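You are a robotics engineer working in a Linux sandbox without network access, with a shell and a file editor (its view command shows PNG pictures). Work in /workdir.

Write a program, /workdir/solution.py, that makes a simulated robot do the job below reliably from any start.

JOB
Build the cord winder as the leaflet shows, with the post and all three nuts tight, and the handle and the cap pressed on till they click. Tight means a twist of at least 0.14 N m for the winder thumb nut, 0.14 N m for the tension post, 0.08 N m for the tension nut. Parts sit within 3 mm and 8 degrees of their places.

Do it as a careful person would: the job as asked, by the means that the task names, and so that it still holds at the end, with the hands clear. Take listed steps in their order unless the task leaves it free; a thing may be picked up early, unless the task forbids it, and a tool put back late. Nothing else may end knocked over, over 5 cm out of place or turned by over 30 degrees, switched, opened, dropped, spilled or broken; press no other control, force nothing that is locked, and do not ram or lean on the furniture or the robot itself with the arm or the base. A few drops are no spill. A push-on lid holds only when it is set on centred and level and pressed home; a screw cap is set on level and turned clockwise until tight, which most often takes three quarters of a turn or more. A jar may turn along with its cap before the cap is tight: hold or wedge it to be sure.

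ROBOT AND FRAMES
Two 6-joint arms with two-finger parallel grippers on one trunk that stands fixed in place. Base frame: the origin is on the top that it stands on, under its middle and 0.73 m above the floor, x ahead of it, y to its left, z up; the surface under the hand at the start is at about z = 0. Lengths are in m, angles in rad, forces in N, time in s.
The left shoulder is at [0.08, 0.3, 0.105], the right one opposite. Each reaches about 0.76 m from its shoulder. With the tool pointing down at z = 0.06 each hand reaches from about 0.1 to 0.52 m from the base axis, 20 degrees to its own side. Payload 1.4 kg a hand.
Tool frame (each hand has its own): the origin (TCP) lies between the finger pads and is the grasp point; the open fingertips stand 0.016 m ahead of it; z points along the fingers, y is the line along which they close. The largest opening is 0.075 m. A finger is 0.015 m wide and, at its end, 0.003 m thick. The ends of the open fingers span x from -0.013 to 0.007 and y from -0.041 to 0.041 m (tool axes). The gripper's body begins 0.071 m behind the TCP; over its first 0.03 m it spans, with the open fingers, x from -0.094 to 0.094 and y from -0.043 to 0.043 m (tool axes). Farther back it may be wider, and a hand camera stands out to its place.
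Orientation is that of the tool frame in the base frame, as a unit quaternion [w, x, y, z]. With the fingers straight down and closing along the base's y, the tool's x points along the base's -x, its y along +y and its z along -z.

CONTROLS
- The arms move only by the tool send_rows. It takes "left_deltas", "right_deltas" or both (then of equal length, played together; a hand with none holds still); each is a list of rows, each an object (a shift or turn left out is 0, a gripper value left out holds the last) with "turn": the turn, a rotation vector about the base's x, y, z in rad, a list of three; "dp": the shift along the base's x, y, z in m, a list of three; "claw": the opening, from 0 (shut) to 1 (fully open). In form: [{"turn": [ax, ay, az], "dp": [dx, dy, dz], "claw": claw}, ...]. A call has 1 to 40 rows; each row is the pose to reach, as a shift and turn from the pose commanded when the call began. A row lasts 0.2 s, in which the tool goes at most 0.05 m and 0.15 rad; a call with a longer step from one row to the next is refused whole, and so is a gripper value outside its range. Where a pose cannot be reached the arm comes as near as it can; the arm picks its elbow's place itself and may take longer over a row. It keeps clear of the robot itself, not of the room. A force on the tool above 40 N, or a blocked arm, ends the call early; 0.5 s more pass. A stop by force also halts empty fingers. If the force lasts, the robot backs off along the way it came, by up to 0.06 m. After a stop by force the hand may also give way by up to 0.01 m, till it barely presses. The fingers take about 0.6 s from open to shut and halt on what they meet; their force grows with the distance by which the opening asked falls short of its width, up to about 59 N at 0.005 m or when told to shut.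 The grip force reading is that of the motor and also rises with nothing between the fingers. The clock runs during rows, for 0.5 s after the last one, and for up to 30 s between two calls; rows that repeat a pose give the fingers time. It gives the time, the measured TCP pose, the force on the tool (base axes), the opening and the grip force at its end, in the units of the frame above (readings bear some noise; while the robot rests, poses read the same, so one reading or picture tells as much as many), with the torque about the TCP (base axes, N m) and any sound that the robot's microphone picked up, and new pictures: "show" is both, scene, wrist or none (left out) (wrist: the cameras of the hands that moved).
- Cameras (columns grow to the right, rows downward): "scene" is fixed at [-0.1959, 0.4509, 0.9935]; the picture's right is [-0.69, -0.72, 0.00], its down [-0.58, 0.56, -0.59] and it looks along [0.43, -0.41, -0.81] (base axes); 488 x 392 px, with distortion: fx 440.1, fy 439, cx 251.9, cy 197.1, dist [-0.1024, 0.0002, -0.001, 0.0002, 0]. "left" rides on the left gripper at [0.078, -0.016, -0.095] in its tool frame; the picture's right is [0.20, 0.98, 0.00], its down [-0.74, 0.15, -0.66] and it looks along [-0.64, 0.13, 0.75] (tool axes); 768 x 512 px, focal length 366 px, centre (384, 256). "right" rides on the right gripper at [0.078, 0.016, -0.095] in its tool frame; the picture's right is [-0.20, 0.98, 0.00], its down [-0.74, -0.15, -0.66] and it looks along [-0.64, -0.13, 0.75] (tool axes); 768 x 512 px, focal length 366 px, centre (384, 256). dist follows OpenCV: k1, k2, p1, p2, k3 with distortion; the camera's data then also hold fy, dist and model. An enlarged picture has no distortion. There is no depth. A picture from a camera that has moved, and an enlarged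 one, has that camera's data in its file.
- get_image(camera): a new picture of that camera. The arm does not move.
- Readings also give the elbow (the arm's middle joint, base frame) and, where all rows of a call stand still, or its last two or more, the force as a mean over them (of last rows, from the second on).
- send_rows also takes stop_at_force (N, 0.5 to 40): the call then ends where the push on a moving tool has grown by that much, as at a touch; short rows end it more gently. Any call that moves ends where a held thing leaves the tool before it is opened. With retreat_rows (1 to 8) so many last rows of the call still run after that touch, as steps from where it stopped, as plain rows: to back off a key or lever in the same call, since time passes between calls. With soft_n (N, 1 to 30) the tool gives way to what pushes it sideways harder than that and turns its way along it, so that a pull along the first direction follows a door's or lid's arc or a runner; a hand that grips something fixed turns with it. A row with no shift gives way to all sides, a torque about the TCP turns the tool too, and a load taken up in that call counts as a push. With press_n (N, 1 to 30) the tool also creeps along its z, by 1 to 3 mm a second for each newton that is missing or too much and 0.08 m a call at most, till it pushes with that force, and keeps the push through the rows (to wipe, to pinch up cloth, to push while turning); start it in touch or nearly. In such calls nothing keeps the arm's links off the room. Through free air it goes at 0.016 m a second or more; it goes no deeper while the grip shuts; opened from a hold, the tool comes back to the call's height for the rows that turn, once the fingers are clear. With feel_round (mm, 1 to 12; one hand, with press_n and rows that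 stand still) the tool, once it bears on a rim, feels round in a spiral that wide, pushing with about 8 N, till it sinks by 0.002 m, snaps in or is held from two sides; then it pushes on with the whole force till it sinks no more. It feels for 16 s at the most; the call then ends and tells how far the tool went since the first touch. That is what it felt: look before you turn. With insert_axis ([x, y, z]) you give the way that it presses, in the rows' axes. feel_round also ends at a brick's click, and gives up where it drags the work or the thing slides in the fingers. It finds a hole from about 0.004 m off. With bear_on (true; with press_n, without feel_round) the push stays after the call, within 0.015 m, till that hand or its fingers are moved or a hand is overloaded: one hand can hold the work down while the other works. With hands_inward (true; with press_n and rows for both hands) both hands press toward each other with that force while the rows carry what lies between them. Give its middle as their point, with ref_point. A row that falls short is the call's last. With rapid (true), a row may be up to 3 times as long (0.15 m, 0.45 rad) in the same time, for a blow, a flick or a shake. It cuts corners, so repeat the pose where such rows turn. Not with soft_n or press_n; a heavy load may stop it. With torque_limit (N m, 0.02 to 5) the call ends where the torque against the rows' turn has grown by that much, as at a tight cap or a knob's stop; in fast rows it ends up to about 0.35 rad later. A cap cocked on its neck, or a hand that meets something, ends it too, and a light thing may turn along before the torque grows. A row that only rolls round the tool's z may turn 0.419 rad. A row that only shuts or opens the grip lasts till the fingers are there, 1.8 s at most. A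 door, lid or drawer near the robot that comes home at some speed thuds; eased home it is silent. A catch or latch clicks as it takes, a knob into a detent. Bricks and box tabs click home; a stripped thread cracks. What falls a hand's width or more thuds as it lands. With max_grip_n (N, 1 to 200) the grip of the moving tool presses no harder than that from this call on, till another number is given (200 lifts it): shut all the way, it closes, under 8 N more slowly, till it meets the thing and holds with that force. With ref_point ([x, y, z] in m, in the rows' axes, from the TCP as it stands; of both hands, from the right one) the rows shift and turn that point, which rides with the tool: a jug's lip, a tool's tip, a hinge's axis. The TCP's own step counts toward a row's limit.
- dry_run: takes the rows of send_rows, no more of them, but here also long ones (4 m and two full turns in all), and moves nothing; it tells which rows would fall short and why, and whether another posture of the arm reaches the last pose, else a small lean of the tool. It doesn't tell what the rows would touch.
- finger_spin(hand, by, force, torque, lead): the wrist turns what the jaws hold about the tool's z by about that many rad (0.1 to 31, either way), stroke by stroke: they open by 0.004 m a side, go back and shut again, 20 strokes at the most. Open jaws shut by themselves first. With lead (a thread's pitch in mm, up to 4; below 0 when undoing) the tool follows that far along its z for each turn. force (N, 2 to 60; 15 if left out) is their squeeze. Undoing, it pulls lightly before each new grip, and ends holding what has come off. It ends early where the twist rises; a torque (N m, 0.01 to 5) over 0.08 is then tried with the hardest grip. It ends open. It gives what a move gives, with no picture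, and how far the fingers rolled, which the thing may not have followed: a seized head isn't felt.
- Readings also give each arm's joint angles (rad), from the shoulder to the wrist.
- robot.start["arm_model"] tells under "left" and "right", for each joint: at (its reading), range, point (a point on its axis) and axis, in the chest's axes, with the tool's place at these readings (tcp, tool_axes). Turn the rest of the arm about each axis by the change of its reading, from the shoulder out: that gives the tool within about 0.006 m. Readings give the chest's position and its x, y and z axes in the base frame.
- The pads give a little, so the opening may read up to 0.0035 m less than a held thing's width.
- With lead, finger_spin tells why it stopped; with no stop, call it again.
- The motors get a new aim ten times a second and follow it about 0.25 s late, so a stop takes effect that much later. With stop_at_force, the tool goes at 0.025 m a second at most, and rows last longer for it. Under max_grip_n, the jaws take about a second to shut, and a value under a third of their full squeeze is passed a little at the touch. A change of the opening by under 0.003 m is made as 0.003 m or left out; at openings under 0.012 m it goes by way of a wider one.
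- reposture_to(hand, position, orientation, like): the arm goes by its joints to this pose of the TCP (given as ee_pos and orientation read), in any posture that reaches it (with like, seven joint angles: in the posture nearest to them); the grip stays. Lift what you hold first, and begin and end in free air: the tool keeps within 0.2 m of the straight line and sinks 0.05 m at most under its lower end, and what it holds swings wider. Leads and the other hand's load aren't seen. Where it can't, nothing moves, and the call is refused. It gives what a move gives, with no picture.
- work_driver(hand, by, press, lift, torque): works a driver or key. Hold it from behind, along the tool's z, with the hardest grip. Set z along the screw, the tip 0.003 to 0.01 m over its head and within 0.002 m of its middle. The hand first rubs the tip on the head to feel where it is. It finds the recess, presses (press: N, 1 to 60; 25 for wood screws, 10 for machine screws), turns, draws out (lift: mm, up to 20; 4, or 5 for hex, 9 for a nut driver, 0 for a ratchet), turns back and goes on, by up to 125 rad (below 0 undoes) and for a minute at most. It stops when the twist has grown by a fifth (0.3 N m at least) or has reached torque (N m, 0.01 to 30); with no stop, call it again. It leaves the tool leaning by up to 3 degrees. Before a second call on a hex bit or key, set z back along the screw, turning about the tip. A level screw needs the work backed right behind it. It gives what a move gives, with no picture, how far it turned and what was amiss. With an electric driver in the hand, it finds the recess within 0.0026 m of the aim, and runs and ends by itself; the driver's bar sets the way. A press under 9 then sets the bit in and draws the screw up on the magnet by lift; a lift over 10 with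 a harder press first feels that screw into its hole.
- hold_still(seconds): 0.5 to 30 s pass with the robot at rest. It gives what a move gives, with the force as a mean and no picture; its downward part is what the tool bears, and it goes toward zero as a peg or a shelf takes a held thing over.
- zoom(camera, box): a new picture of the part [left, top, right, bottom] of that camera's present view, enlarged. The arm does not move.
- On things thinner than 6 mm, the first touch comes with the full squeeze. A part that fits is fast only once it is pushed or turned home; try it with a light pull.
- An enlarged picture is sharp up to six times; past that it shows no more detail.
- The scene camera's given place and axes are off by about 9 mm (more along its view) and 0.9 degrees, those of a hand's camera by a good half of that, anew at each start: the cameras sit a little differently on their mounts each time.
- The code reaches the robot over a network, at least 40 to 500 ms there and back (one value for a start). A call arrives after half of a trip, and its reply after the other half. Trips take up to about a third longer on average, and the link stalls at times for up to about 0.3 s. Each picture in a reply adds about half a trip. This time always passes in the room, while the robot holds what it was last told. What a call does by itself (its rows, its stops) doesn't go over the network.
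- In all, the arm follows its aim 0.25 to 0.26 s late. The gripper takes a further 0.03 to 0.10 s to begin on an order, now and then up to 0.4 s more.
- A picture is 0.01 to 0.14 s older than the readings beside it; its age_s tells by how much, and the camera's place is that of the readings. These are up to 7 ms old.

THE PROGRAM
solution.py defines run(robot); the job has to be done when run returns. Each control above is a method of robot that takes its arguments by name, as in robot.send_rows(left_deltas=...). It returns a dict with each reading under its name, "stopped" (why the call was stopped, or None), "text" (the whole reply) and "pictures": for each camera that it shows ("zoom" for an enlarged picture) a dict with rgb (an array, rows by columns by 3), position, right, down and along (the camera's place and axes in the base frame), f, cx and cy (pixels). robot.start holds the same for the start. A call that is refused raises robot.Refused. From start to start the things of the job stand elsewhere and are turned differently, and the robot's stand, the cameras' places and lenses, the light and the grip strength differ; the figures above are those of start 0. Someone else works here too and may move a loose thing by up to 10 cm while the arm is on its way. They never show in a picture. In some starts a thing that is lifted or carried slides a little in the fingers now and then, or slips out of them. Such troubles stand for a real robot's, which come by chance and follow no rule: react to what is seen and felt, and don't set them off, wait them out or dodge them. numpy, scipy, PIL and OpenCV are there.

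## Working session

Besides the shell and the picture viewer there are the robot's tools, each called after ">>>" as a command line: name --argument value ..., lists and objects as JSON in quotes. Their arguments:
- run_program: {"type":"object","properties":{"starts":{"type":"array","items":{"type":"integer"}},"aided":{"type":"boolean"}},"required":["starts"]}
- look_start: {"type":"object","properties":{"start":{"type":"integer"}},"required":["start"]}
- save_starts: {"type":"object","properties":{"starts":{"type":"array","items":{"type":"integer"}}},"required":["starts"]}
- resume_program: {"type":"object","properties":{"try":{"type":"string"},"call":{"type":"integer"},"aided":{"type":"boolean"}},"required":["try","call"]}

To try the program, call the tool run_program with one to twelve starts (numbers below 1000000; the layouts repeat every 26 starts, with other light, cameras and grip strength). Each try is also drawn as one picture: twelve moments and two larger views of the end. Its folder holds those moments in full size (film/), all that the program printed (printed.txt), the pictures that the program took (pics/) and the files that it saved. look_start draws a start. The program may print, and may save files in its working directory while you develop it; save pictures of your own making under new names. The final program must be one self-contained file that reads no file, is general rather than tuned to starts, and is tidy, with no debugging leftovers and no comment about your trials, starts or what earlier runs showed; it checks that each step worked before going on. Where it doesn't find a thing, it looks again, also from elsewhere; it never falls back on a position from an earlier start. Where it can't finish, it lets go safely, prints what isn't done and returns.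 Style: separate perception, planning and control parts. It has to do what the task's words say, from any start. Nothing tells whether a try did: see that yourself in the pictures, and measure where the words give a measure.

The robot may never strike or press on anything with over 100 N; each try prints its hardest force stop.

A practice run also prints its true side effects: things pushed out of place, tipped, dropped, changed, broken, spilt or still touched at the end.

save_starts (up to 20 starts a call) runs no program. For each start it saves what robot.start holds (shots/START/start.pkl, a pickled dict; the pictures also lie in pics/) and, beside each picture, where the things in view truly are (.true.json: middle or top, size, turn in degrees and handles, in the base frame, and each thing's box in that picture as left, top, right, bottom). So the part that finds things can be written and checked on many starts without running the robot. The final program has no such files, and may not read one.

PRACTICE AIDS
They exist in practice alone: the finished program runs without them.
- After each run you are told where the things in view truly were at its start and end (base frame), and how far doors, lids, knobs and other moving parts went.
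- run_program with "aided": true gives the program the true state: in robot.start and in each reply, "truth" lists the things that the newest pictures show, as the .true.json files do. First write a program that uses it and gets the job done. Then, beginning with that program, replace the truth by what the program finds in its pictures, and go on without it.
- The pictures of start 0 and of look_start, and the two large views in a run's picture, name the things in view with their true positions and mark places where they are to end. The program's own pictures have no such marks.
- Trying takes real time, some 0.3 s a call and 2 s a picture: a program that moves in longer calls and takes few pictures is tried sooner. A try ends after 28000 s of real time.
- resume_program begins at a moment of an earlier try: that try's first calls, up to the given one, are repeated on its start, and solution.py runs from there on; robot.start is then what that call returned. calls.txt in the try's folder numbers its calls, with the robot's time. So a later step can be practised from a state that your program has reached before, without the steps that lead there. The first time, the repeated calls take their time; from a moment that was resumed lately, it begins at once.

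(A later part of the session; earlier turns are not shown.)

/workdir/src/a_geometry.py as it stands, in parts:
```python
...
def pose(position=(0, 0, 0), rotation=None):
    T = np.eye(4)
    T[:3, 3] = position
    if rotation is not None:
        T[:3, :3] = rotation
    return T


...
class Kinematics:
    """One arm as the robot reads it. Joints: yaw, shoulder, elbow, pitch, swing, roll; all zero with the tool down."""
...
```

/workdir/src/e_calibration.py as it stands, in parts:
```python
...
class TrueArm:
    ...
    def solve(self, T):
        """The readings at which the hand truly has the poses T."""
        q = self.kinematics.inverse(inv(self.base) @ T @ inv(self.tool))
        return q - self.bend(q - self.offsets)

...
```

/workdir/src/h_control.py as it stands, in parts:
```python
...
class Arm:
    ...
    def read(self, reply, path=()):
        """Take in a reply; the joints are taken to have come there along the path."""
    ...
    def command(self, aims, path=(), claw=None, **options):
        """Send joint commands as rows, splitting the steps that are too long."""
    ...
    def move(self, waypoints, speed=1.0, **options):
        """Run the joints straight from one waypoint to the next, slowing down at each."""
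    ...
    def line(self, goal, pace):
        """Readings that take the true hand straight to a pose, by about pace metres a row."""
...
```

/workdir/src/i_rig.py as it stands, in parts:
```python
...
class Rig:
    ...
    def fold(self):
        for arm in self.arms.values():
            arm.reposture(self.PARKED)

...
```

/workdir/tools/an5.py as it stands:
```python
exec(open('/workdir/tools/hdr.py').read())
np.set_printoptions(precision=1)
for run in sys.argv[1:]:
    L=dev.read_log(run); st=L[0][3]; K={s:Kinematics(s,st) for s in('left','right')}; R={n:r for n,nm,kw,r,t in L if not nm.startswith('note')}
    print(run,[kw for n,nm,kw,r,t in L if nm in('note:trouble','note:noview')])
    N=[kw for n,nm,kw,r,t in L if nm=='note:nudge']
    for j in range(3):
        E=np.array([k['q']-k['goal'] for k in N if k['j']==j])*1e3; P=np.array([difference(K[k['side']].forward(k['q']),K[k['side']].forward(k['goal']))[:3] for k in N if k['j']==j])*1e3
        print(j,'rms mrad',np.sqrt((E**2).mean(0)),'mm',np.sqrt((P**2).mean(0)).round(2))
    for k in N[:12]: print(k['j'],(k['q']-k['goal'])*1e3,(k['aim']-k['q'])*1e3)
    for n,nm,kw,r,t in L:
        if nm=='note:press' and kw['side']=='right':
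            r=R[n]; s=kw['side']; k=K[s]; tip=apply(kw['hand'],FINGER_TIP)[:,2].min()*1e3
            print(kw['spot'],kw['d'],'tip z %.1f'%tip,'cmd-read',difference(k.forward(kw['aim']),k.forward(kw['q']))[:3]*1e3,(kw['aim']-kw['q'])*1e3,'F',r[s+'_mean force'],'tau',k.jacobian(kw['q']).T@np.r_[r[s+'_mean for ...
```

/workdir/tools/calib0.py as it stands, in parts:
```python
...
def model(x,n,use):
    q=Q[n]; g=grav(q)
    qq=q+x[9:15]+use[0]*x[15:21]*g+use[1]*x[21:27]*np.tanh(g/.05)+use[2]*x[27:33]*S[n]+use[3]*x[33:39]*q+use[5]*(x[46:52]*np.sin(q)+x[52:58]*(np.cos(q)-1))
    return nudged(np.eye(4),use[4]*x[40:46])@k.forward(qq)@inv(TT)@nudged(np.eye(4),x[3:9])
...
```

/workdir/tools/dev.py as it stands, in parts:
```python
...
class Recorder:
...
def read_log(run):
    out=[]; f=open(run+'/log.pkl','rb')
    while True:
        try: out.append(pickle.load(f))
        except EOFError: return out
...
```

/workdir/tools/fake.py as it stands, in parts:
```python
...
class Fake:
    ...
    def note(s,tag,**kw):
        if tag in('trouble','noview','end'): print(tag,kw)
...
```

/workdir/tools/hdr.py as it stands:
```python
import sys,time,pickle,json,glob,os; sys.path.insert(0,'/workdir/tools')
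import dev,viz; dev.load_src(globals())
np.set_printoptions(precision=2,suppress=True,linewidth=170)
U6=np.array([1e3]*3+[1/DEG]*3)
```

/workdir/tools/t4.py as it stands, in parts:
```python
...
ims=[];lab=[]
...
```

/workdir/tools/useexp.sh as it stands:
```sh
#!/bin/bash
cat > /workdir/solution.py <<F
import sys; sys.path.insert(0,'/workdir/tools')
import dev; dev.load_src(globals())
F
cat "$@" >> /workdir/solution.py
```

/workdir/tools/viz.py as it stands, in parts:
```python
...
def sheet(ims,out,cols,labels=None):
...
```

```bash
cd /workdir && sed -i "s/_mean force/_contact_force/g; s/    for k in N\[:12\].*//" tools/an5.py && python3 tools/an5.py runs/008_start0 runs/008_start11 | cut -c1-200
cat > exp/e6.py <<'E'
def run(robot):
    robot=dev.Recorder(robot); rig=Rig(robot); rig.fold(); arm=rig.arms['right']
    q0=arm.model.solve(pose([.3,-.28,.135],Kinematics.TOOL[:3,:3])); arm.move([q0])
    def rec(tag,**kw): robot.note('s',test=tag,q=arm.q-q0,aim=arm.aim-q0,**kw)
    rec('start')
    for i in range(5): arm.command([arm.aim]); rec('same')
    for i in range(3): arm.read(robot.hold_still(seconds=2)); rec('hold')
    for i in range(3): arm.command([arm.aim]*10); rec('same10')
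    S=np.array([1,1,-1,1,1,1.])
    for a in list(range(0,22,2))+list(range(22,-22,-2))+list(range(-22,8,2)): arm.command([q0+S*a*1e-3]); rec('stair')
    for a in (20,0,-20,0,20,0,-20,0):
        arm.command([q0+S*a*1e-3]*6); rec('step')
    for k in range(6):
        off=np.random.default_rng(k).normal(0,.003,6)
        arm.command([q0+off+S*a*1e-3 for a in (16,16,-14,-14,11,11,-9,-9,7,-5,3,0,0)]); rec('dither')
E
tools/useexp.sh exp/e6.py
```

```text
runs/008_start0 []
0 rms mrad [2.5 3.6 5.  4.2 3.1 2.7] mm [1.2 1.  1.8]
1 rms mrad [2.  3.2 5.3 3.8 2.5 2.7] mm [0.9 0.8 1.2]
2 rms mrad [1.7 3.3 5.1 2.8 2.2 2.5] mm [1.  1.  0.8]
0 8 tip z 8.2 cmd-read [ 0.1 -1.8 -4.1] [-1.   8.1  9.9 -9.1 -0.8  6. ] F [-1.0, -0.8, 0.9] tau [ 0.1 -0.1  0.2  0.3  0.1 -0.1]
0 11 tip z 4.8 cmd-read [-0.3 -1.2 -3.7] [  0.8   5.2  10.8 -11.2  -0.2   6.2] F [-0.7, 0.9, 0.5] tau [ 0.2 -0.1 -0.3 -0.1  0.1 -0. ]
0 13 tip z 3.8 cmd-read [-0.3 -1.7 -4.6] [  0.5   6.9  13.3 -13.8  -0.5   5.7] F [0.9, 0.1, 0.9] tau [-0.2 -0.2 -0.3 -0.1 -0.2  0. ]
0 15 tip z 0.7 cmd-read [-0.1 -1.8 -3.6] [ 0.   4.7 11.3 -9.9 -0.8  6. ] F [0.0, 0.3, 3.1] tau [-0.  -0.7 -0.7  0.  -0.  -0. ]
0 18 tip z 0.6 cmd-read [-0.4 -1.7 -6.4] [  1.1   9.9  18.  -21.7  -0.7   5.4] F [-0.4, -0.2, 4.8] tau [ 0.  -1.1 -0.9  0.2 -0.  -0.1]
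0 22 tip z 0.5 cmd-read [ -0.5  -1.7 -10.3] [  1.3  17.3  26.9 -37.8  -0.7   5.2] F [-1.0, -0.4, 6.2] tau [ 0.2 -1.4 -1.1  0.3 -0.  -0. ]
0 27 tip z 0.3 cmd-read [ -0.4  -1.8 -15.1] [  0.7  26.2  38.3 -58.5  -0.7   5.9] F [-0.8, -0.2, 11.8] tau [ 0.2 -2.7 -2.3  0.4 -0.1 -0. ]
0 33 tip z -0.2 cmd-read [ -0.5  -1.7 -20.9] [  1.1  39.8  48.7 -80.6  -0.5   5.6] F [-2.1, 1.4, 18.4] tau [ 0.6 -4.3 -4.   0.3 -0.  -0. ]
0 22 tip z 0.0 cmd-read [ -0.6  -1.6 -10.2] [  1.6  18.4  25.2 -36.1  -0.4   5.2] F [-0.7, 1.5, 9.8] tau [ 0.3 -2.4 -2.4 -0.  -0.1  0. ]
0 12 tip z 0.5 cmd-read [-0.3 -1.2 -0.7] [ 0.7  0.7  3.   1.4 -0.2  5.8] F [-1.2, -1.4, 2.9] tau [ 0.1 -0.6 -0.1  0.4  0.1 -0.1]
0 0 tip z 6.0 cmd-read [1.  3.9 5.8] [  0.6 -14.4 -11.7   5.3   0.4   6.1] F [-0.4, -0.4, -1.7] tau [0.1 0.4 0.5 0.  0.1 0. ]
1 8 tip z 5.0 cmd-read [ 0.7 -0.1 -0.7] [-1.5 -1.6  5.1 -6.6  1.   4.5] F [1.8, 2.0, 0.2] tau [-0.  -0.3 -0.7 -0.6 -0.   0. ]
1 11 tip z 3.8 cmd-read [ 0.4 -0.4 -2.5] [ -1.4   0.1   9.8 -10.6   1.1   4.4] F [-0.3, 1.0, 1.0] tau [ 0.3 -0.4 -0.3 -0.   0.1 -0.1]
1 13 tip z 1.7 cmd-read [ 0.9 -0.  -2.6] [ -1.6   2.1   6.4 -10.1   1.    4.5] F [1.3, 1.5, 1.2] tau [ 0.  -0.6 -0.7 -0.4 -0.   0. ]
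1 15 tip z 1.5 cmd-read [ 0.9 -0.3 -4.3] [ -1.9   2.9  12.  -16.    0.9   4.5] F [1.5, 2.4, 3.2] tau [ 0.2 -1.5 -1.5 -0.6  0.   0. ]
1 18 tip z 1.4 cmd-read [ 0.8 -0.3 -7.2] [ -1.9   4.6  20.4 -26.1   0.8   4.5] F [0.1, 1.6, 4.4] tau [ 0.4 -1.9 -1.3 -0.2  0.1 -0. ]
1 22 tip z 1.3 cmd-read [  0.6  -0.2 -11. ] [ -1.2   7.7  30.5 -38.9   0.9   4.7] F [1.2, 2.7, 6.7] tau [ 0.4 -2.9 -2.2 -0.4  0.   0. ]
1 27 tip z 0.5 cmd-read [  0.7  -0.1 -15.8] [ -1.3  20.9  27.6 -41.6   0.7   4.2] F [2.6, 3.4, 9.2] tau [ 0.2 -4.1 -3.2 -0.8 -0.1  0.1]
1 33 tip z 0.1 cmd-read [  0.6  -0.2 -21.3] [ -1.3  30.6  33.6 -53.    0.8   4.1] F [1.4, 3.3, 11.4] tau [ 0.5 -4.8 -3.4 -0.4  0.   0. ]
1 22 tip z 0.5 cmd-read [  0.8   0.  -10.8] [ -1.3  21.2   7.6 -18.9   0.9   4.2] F [-2.4, -1.6, 3.7] tau [ 0.3 -1.2  0.   0.8  0.  -0.1]
1 12 tip z 3.6 cmd-read [ 1.2  1.  -3.9] [ -0.7  15.1 -10.1  -0.1   1.4   4.7] F [-2.5, -2.7, -0.6] tau [-0.   0.5  1.1  0.9  0.  -0.1]
1 0 tip z 13.3 cmd-read [ 1.1  0.6 -1.4] [-1.1  7.6 -7.4  1.4  1.3  5. ] F [-1.9, -1.3, -0.9] tau [ 0.2  0.5  0.7  0.5  0.1 -0.1]
runs/008_start11 []
0 rms mrad [2.3 4.4 6.2 6.1 3.  2.4] mm [1.1 1.1 2.1]
1 rms mrad [2.  3.5 4.4 3.8 2.5 2.7] mm [0.8 0.8 1.3]
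2 rms mrad [1.4 4.1 4.  3.2 2.3 2.4] mm [0.8 0.9 1.2]
0 8 tip z 8.9 cmd-read [-1.9 -0.  -4.8] [ -0.1   9.5  11.7 -12.2   2.6  -1.4] F [0.6, 1.0, 0.7] tau [ 0.2 -0.2 -0.4 -0.2  0.1 -0. ]
0 11 tip z 6.2 cmd-read [-1.9  0.3 -5.1] [  1.3  10.7  11.6 -13.1   2.3  -1.2] F [0.6, -0.5, 1.1] tau [-0.2 -0.3 -0.3 -0.  -0.1  0. ]
0 13 tip z 4.1 cmd-read [-2.  -0.  -4.9] [  0.1   8.6  13.1 -14.1   2.5  -1.5] F [0.4, -0.4, 0.2] tau [-0.1 -0.  -0.1 -0.  -0.1  0. ]
0 15 tip z 2.0 cmd-read [-2.1  0.  -4.8] [  0.3   8.4  12.9 -13.7   2.7  -1.6] F [0.5, 0.0, 0.7] tau [-0.  -0.2 -0.3 -0.1 -0.  -0. ]
0 18 tip z 0.3 cmd-read [-1.9 -0.  -6.1] [ -0.1  12.3  14.2 -17.8   2.6  -1.5] F [1.4, -0.1, 5.6] tau [-0.1 -1.4 -1.5 -0.1  0.   0. ]
0 22 tip z 0.1 cmd-read [ -2.1   0.2 -10. ] [  0.9  19.1  23.3 -33.7   2.9  -1.2] F [-0.2, -0.4, 6.1] tau [-0.1 -1.4 -1.1  0.3  0.1  0. ]
0 27 tip z -0.3 cmd-read [ -2.2   0.4 -14.6] [  1.8  27.9  33.3 -52.6   2.5  -1.5] F [1.5, -0.3, 11.7] tau [-0.2 -2.8 -2.7  0.1  0.2 -0. ]
0 33 tip z -0.4 cmd-read [ -2.2   0.  -20.4] [  0.3  39.1  46.1 -76.5   2.8  -1.7] F [1.0, -1.6, 17.3] tau [-0.5 -4.  -3.4  0.6  0.1  0. ]
0 22 tip z -0.1 cmd-read [ -2.1   0.1 -10. ] [  0.4  19.1  23.4 -33.7   2.9  -1.7] F [1.7, 0.4, 10.5] tau [-0.  -2.6 -2.6  0.   0.2 -0. ]
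0 12 tip z 0.2 cmd-read [-1.6  0.1 -0.4] [ 0.   2.2  0.7  4.6  2.4 -1.5] F [2.2, 0.5, 3.5] tau [-0.1 -1.  -1.4 -0.4  0.  -0. ]
0 0 tip z 5.6 cmd-read [4.1 2.3 6.1] [  2.9 -11.8 -16.1   7.8   2.6  -1.1] F [-0.3, 0.3, -1.8] tau [ 0.1  0.4  0.4 -0.1  0.  -0. ]
1 8 tip z 10.2 cmd-read [-1.3 -1.5 -6.3] [ 1.7  8.2 12.6 -8.6 -1.7  2.7] F [0.1, 0.2, 0.6] tau [-0.  -0.2 -0.2 -0.   0.  -0. ]
1 11 tip z 8.8 cmd-read [-1.5 -1.6 -7.9] [  1.8   6.2  22.3 -17.9  -1.4   2.6] F [0.3, -0.3, 0.4] tau [-0.2 -0.2 -0.1  0.  -0.  -0. ]
1 13 tip z 7.4 cmd-read [-1.1 -1.4 -8.3] [  1.2   7.3  21.5 -19.5  -1.4   2.7] F [0.7, 0.9, 0.6] tau [-0.1 -0.3 -0.4 -0.2  0.  -0. ]
1 15 tip z 4.9 cmd-read [-0.6 -0.8 -7.8] [  1.3   8.6  17.  -18.4  -2.2   2.6] F [0.8, 0.1, 0.6] tau [-0.3 -0.2 -0.2 -0.1 -0.1  0. ]
1 18 tip z 1.8 cmd-read [-0.6 -1.8 -7.7] [ -0.4   9.7  15.5 -13.5  -0.8   2.3] F [1.9, 2.3, 4.9] tau [-0.2 -2.2 -1.8 -0.5 -0.  -0. ]
1 22 tip z 1.6 cmd-read [ -0.9  -1.8 -11.5] [  0.1  14.3  22.8 -23.2  -0.8   2. ] F [2.5, 2.2, 6.7] tau [-0.5 -2.9 -2.2 -0.5 -0.1 -0. ]
1 27 tip z 1.3 cmd-read [ -0.7  -1.7 -16.2] [ -0.1  26.1  22.  -28.2  -1.1   2.1] F [1.6, 2.9, 6.6] tau [ 0.  -2.8 -2.2 -0.4  0.1 -0. ]
1 33 tip z 1.2 cmd-read [ -1.   -1.8 -22.1] [  0.4  33.6  33.  -43.8  -1.1   1.8] F [0.7, 2.9, 11.3] tau [ 0.3 -4.7 -3.1 -0.2  0.3 -0.1]
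1 22 tip z 1.7 cmd-read [ -0.4  -1.8 -11.7] [-0.6 26.1  4.3 -7.7 -1.3  2.4] F [2.2, 2.6, 6.5] tau [-0.3 -2.9 -2.3 -0.6 -0.  -0. ]
1 12 tip z 1.8 cmd-read [ 1.   0.3 -2. ] [ -0.9  17.3 -21.   13.8  -1.4   2.6] F [-2.3, -4.8, -1.2] tau [-0.1  0.9  1.7  1.2 -0.1  0.1]
1 0 tip z 11.8 cmd-read [0.2 0.8 0. ] [  1.2  12.7 -21.4  15.5  -1.2   2.9] F [-2.1, -1.5, -0.8] tau [ 0.5  0.5  0.8  0.5  0.2 -0. ]
```

>>> run_program --starts '[0,27]'

```text
start 0: the program ran to its end; ended at 115 s after 76 calls; force stops 0; side effects: none; picture: runs/009_start0/film.png
truly, at the start (base frame, m): crank wheel middle [0.36, 0.375, 0.031], turned 93.0 degrees; idler gear middle [0.113, 0.041, 0.01], turned -129.0 degrees; reel pinion middle [0.378, -0.035, 0.035], turned 163.0 degrees; drive flange middle [0.37, -0.268, 0.006], turned -70.0 degrees; tension disc middle [0.254, -0.345, 0.02], turned -90.0 degrees; tension disc middle [0.254, -0.41, 0.023], turned -90.0 degrees; cord guide middle [0.37, -0.472, 0.041], turned -90.0 degrees; idler cap middle [0.297, 0.078, 0.006], turned -105.0 degrees; crank handle middle [0.137, 0.191, 0.009], turned -176.0 degrees; winder thumb nut middle [0.432, -0.392, 0.007], turned 179.0 degrees; tension post middle [0.192, -0.563, 0.009], turned -130.0 degrees; tension nut middle [0.19, -0.183, 0.007], turned 134.0 degrees; winder parts board middle [0.295, -0.398, 0.013], turned -90.0 degrees; cord winder leaflet middle [0.541, -0.149, 0.133], turned -86.0 degrees; cord cone middle [0.6, -0.43, 0.083], turned -90.0 degrees; cord cone middle [0.59, -0.545, 0.083], turned -90.0 degrees
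truly, at the end (base frame, m): crank wheel middle [0.36, 0.375, 0.031], turned 93.0 degrees; idler gear middle [0.113, 0.041, 0.01], turned -129.0 degrees; reel pinion middle [0.378, -0.035, 0.035], turned 163.0 degrees; drive flange middle [0.37, -0.268, 0.006], turned -70.0 degrees; top flange middle [0.295, -0.6, 0.006], turned 131.0 degrees; tension disc middle [0.254, -0.345, 0.02], turned -90.0 degrees; tension disc middle [0.254, -0.41, 0.023], turned -90.0 degrees; cord guide middle [0.37, -0.472, 0.041], turned -90.0 degrees; winder thumb nut middle [0.236, -0.456, 0.019], turned -66.0 degrees; idler cap middle [0.297, 0.078, 0.006], turned -105.0 degrees; winder thumb nut middle [0.432, -0.392, 0.007], turned 179.0 degrees; tension nut middle [0.19, -0.183, 0.007], turned 134.0 degrees; winder parts board middle [0.295, -0.398, 0.013], turned -90.0 degrees; cord winder leaflet middle [0.541, -0.149, 0.133], turned -86.0 degrees; cord cone middle [0.6, -0.43, 0.083], turned -90.0 degrees; cord cone middle [0.59, -0.545, 0.083], turned -90.0 degrees

start 27: the program ran to its end; ended at 115 s after 76 calls; force stops 0; side effects: none; picture: runs/009_start27/film.png
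truly, at the start (base frame, m): crank wheel middle [0.102, -0.07, 0.031], turned 89.0 degrees; idler gear middle [0.333, 0.093, 0.01], turned 161.0 degrees; reel pinion middle [0.206, -0.173, 0.035], turned -104.0 degrees; drive flange middle [0.312, 0.058, 0.013], turned -89.0 degrees; top flange middle [0.346, -0.311, 0.006], turned 0.0 degrees; tension disc middle [0.494, -0.276, 0.02], turned -45.0 degrees; tension disc middle [0.54, -0.322, 0.023], turned -45.0 degrees; tension spring middle [0.564, -0.107, 0.007], turned 134.0 degrees; cord guide middle [0.666, -0.284, 0.041], turned -45.0 degrees; winder thumb nut middle [0.442, -0.408, 0.007], turned 175.0 degrees; idler cap middle [0.155, 0.051, 0.006], turned -141.0 degrees; crank handle middle [0.188, 0.127, 0.009], turned -146.0 degrees; winder thumb nut middle [0.247, -0.227, 0.007], turned 170.0 degrees; tension post middle [0.695, -0.231, 0.009], turned -49.0 degrees; tension nut middle [0.679, -0.129, 0.007], turned -86.0 degrees; winder parts board middle [0.56, -0.285, 0.013], turned -45.0 degrees
truly, at the end (base frame, m): crank wheel middle [0.102, -0.07, 0.031], turned 89.0 degrees; idler gear middle [0.333, 0.093, 0.01], turned 161.0 degrees; reel pinion middle [0.206, -0.173, 0.035], turned -104.0 degrees; drive flange middle [0.312, 0.058, 0.013], turned -89.0 degrees; top flange middle [0.346, -0.311, 0.006], turned 0.0 degrees; tension disc middle [0.494, -0.276, 0.02], turned -45.0 degrees; tension disc middle [0.54, -0.322, 0.023], turned -45.0 degrees; cord guide middle [0.666, -0.284, 0.041], turned -45.0 degrees; winder thumb nut middle [0.442, -0.408, 0.007], turned 175.0 degrees; idler cap middle [0.155, 0.051, 0.006], turned -141.0 degrees; crank handle middle [0.188, 0.127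, 0.009], turned -146.0 degrees; winder thumb nut middle [0.247, -0.227, 0.007], turned 170.0 degrees; tension post middle [0.695, -0.231, 0.009], turned -49.0 degrees; tension nut middle [0.679, -0.129, 0.007], turned -86.0 degrees; winder parts board middle [0.56, -0.285, 0.013], turned -45.0 degrees; cord winder leaflet middle [0.53, 0.126, 0.133], turned -45.0 degrees
```

```bash
cd /workdir && cat > tools/plot.py <<'E'
import cv2,numpy as np,os
def plot(series,w=440,h=300,title=''):
    im=np.full((h,w,3),255,np.uint8); A=np.vstack([np.c_[x,y] for x,y,*_ in series]); lo,hi=A.min(0),A.max(0); hi=hi+1e-9
    f=lambda x,y:(int(30+(x-lo[0])/(hi[0]-lo[0])*(w-40)),int(h-20-(y-lo[1])/(hi[1]-lo[1])*(h-40)))
    cv2.line(im,f(lo[0],0),f(hi[0],0),(200,200,200)); cv2.line(im,f(0,lo[1]),f(0,hi[1]),(200,200,200))
    for k,(x,y,*o) in enumerate(series):
        c=[(200,0,0),(0,0,220),(0,150,0),(0,0,0),(200,0,200)][k%5]; P=[f(a,b) for a,b in zip(x,y)]
        for p in P: cv2.circle(im,p,2,c,-1)
        if not o:
            for a,b in zip(P,P[1:]): cv2.line(im,a,b,c)
    cv2.putText(im,f'{title} x[{lo[0]:.3g},{hi[0]:.3g}] y[{lo[1]:.3g},{hi[1]:.3g}]',(3,12),0,.42,(0,0,0)); return im
E
python3 - <<'E'
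exec(open('/workdir/tools/hdr.py').read()); from plot import plot
np.set_printoptions(precision=1); ims=[]
D=[[kw for n,nm,kw,r,t in dev.read_log(f'runs/009_start{s}') if nm=='note:s'] for s in(0,27)]
for k in D[0]:
    if k['test']!='stair': print(k['test'],k['aim']*1e3,(k['q']-k['aim'])*1e3)
print([((k['q']-k['aim'])*1e3).round(1).tolist() for k in D[1] if k['test']=='dither'])
for j in range(6): ims.append(plot([([k['aim'][j]*1e3 for k in d if k['test']=='stair'],[k['q'][j]*1e3 for k in d if k['test']=='stair']) for d in D],title=f'J{j+1}'))
viz.sheet(ims,'v/a.png',3)
E
```

```text
start [ 6.   9.  -9.  -7.5 -7.5 -7.5] [ -1.5 -11.   13.6   6.9   4.    2.9]
same [ 6.   9.  -9.  -7.5 -7.5 -7.5] [ -1.4 -10.9  11.5   6.8   4.    2.8]
same [ 6.   9.  -9.  -7.5 -7.5 -7.5] [ -1.4 -10.9  11.5   6.8   4.    2.8]
same [ 6.   9.  -9.  -7.5 -7.5 -7.5] [ -1.4 -10.9  11.5   6.8   4.    2.8]
same [ 6.   9.  -9.  -7.5 -7.5 -7.5] [ -1.4 -10.9  11.5   6.8   4.    2.8]
same [ 6.   9.  -9.  -7.5 -7.5 -7.5] [ -1.4 -10.9  11.5   6.8   4.    2.8]
hold [ 6.   9.  -9.  -7.5 -7.5 -7.5] [ -1.4 -10.9  11.5   6.8   4.    2.8]
hold [ 6.   9.  -9.  -7.5 -7.5 -7.5] [ -1.4 -10.9  11.5   6.8   4.    2.8]
hold [ 6.   9.  -9.  -7.5 -7.5 -7.5] [ -1.4 -10.9  11.5   6.8   4.    2.8]
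same10 [ 6.   9.  -9.  -7.5 -7.5 -7.5] [ -1.4 -10.9  11.5   6.8   4.    2.8]
same10 [ 6.   9.  -9.  -7.5 -7.5 -7.5] [ -1.4 -10.9  11.5   6.8   4.    2.8]
same10 [ 6.   9.  -9.  -7.5 -7.5 -7.5] [ -1.4 -10.9  11.5   6.8   4.    2.8]
step [ 20.  20. -20.  20.  20.  20.] [ -6.2  -9.7  10.9  -7.7 -11.8  -7.7]
step [0. 0. 0. 0. 0. 0.] [ 0.5  8.8 -6.4  4.7  3.5  7.5]
step [-20. -20.  20. -20. -20. -20.] [ 2.1  3.5 -2.3  3.2  8.4  8.2]
step [0. 0. 0. 0. 0. 0.] [ -7.1 -11.7  14.3  -6.3  -3.5  -6.8]
step [ 20.  20. -20.  20.  20.  20.] [ -4.3 -10.4   9.7  -6.   -8.3 -11.1]
step [0. 0. 0. 0. 0. 0.] [ 8.8  7.9 -9.5  8.6  1.9 -1.4]
step [-20. -20.  20. -20. -20. -20.] [ 7.5  9.  -7.5  5.3  8.1  8.4]
step [0. 0. 0. 0. 0. 0.] [-4.6 -8.5  8.  -4.4 -3.7 -6.9]
dither [ 0.4 -0.4  1.9  0.3 -1.6  1.1] [ 1.   4.  -4.7  6.3 -0.2 -1.4]
dither [ 1.   2.5  1.  -3.9  2.7  1.3] [ 0.4  1.4 -2.  -1.2  0.9  1.1]
dither [ 0.6 -1.6 -1.2 -7.3  5.4  3.4] [ 0.9  0.8  3.5 -2.2  1.5 -1. ]
dither [ 6.1 -7.7  1.3 -1.7 -1.4 -0.6] [-1.8 -2.3  4.3  0.8 -1.   0.8]
dither [-2.  -0.5  5.   2.  -4.9 -0. ] [-2.5  2.4 -0.3  2.2 -0.4  2.4]
dither [-2.4 -4.  -0.7  1.3  3.4  0.3] [-1.3  3.3  1.   0.5  1.9 -1.6]
[[-0.7, 0.0, 4.6, -1.1, 0.9, -0.8], [1.5, -3.4, 6.1, -0.8, -1.4, -1.3], [1.5, -2.4, 5.4, -0.1, -0.1, 0.7], [-3.4, 3.3, -2.2, 2.3, 0.9, 1.3], [0.3, 3.2, -2.9, -0.6, 1.7, -1.3], [1.3, -2.3, 1.8, -1.4, -1.7, -3.7]]
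```

View /workdir/v/a.png

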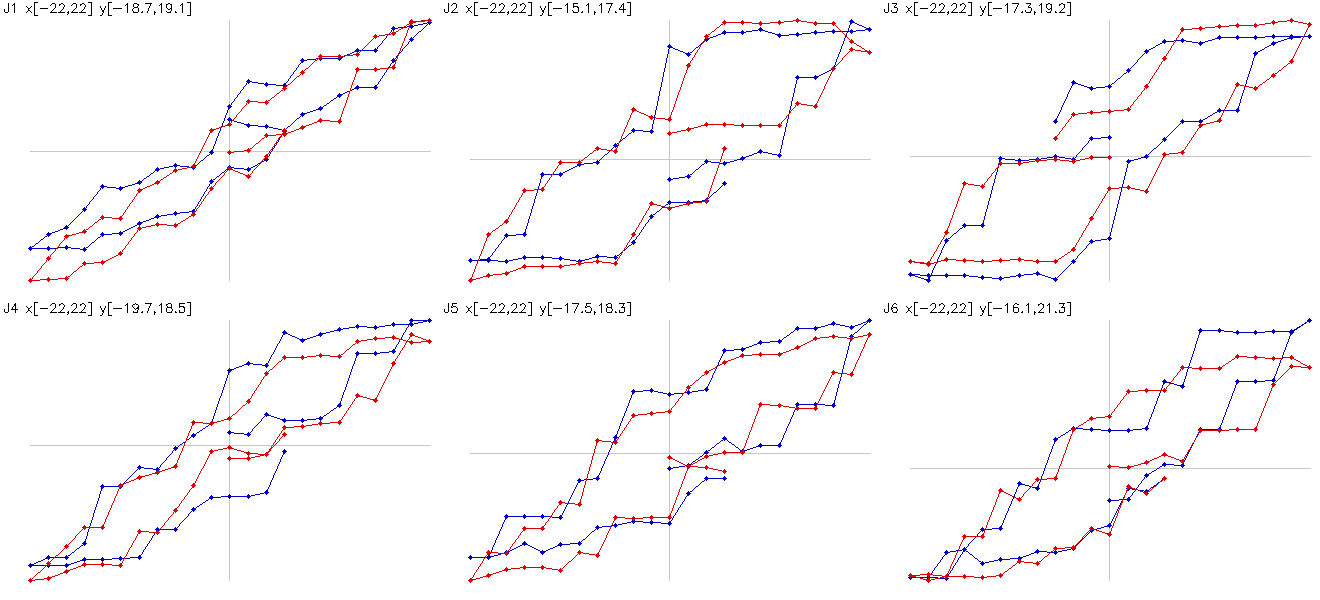

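```bash
cd /workdir && ls && ls src exp tools runs && wc -l src/*.py exp/*.py
```

```text
exp
pics
runs
shots
solution.py
src
start0
tools
v
exp:
common.py
e2.py
e3.py
e4.py
e5.py
e6.py
e7.py
raw.py

runs:
002_start1
003_start5
004_start0
005_start0
006_start0
007_start0
007_start1
007_start10
007_start11
007_start2
007_start3
007_start4
007_start5
007_start6
007_start7
007_start8
007_start9
008_start0
008_start11
009_start0
009_start27

src:
a_geometry.py
b_mesh.py
c_models.py
d_picture.py
e_calibration.py
f_finding.py
g_planning.py
h_control.py
i_rig.py
j_skills.py

tools:
__pycache__
an2.py
an5.py
board0.py
calib0.py
chk4.py
crops.py
dev.py
fake.py
fingers0.py
fingers1.py
fingers2.py
hdr.py
kin0.py
mont.py
parts0.py
pfit.py
plate0.py
plate1.py
plot.py
shapes.py
sheets.py
stiff.py
surv.py
t1.py
t2.py
t3.py
t4.py
t5.py
t6.py
useexp.sh
views0.py
viz.py
   246 src/a_geometry.py
   169 src/b_mesh.py
   168 src/c_models.py
   190 src/d_picture.py
   199 src/e_calibration.py
   253 src/f_finding.py
   320 src/g_planning.py
   148 src/h_control.py
   100 src/i_rig.py
    91 src/j_skills.py
    27 exp/common.py
    18 exp/e2.py
    52 exp/e3.py
    15 exp/e4.py
    36 exp/e5.py
    15 exp/e6.py
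   101 exp/e7.py
    25 exp/raw.py
  2173 total
## Context 3
Memory: keep <300 MB per run (OOM kills runs: "simulator could not run this start"). Stick-slip: ~2.5 mrad rms per try; kp ~[100,120,100,10,10,10]; vertical ~0.6-0.9 N/mm.
```

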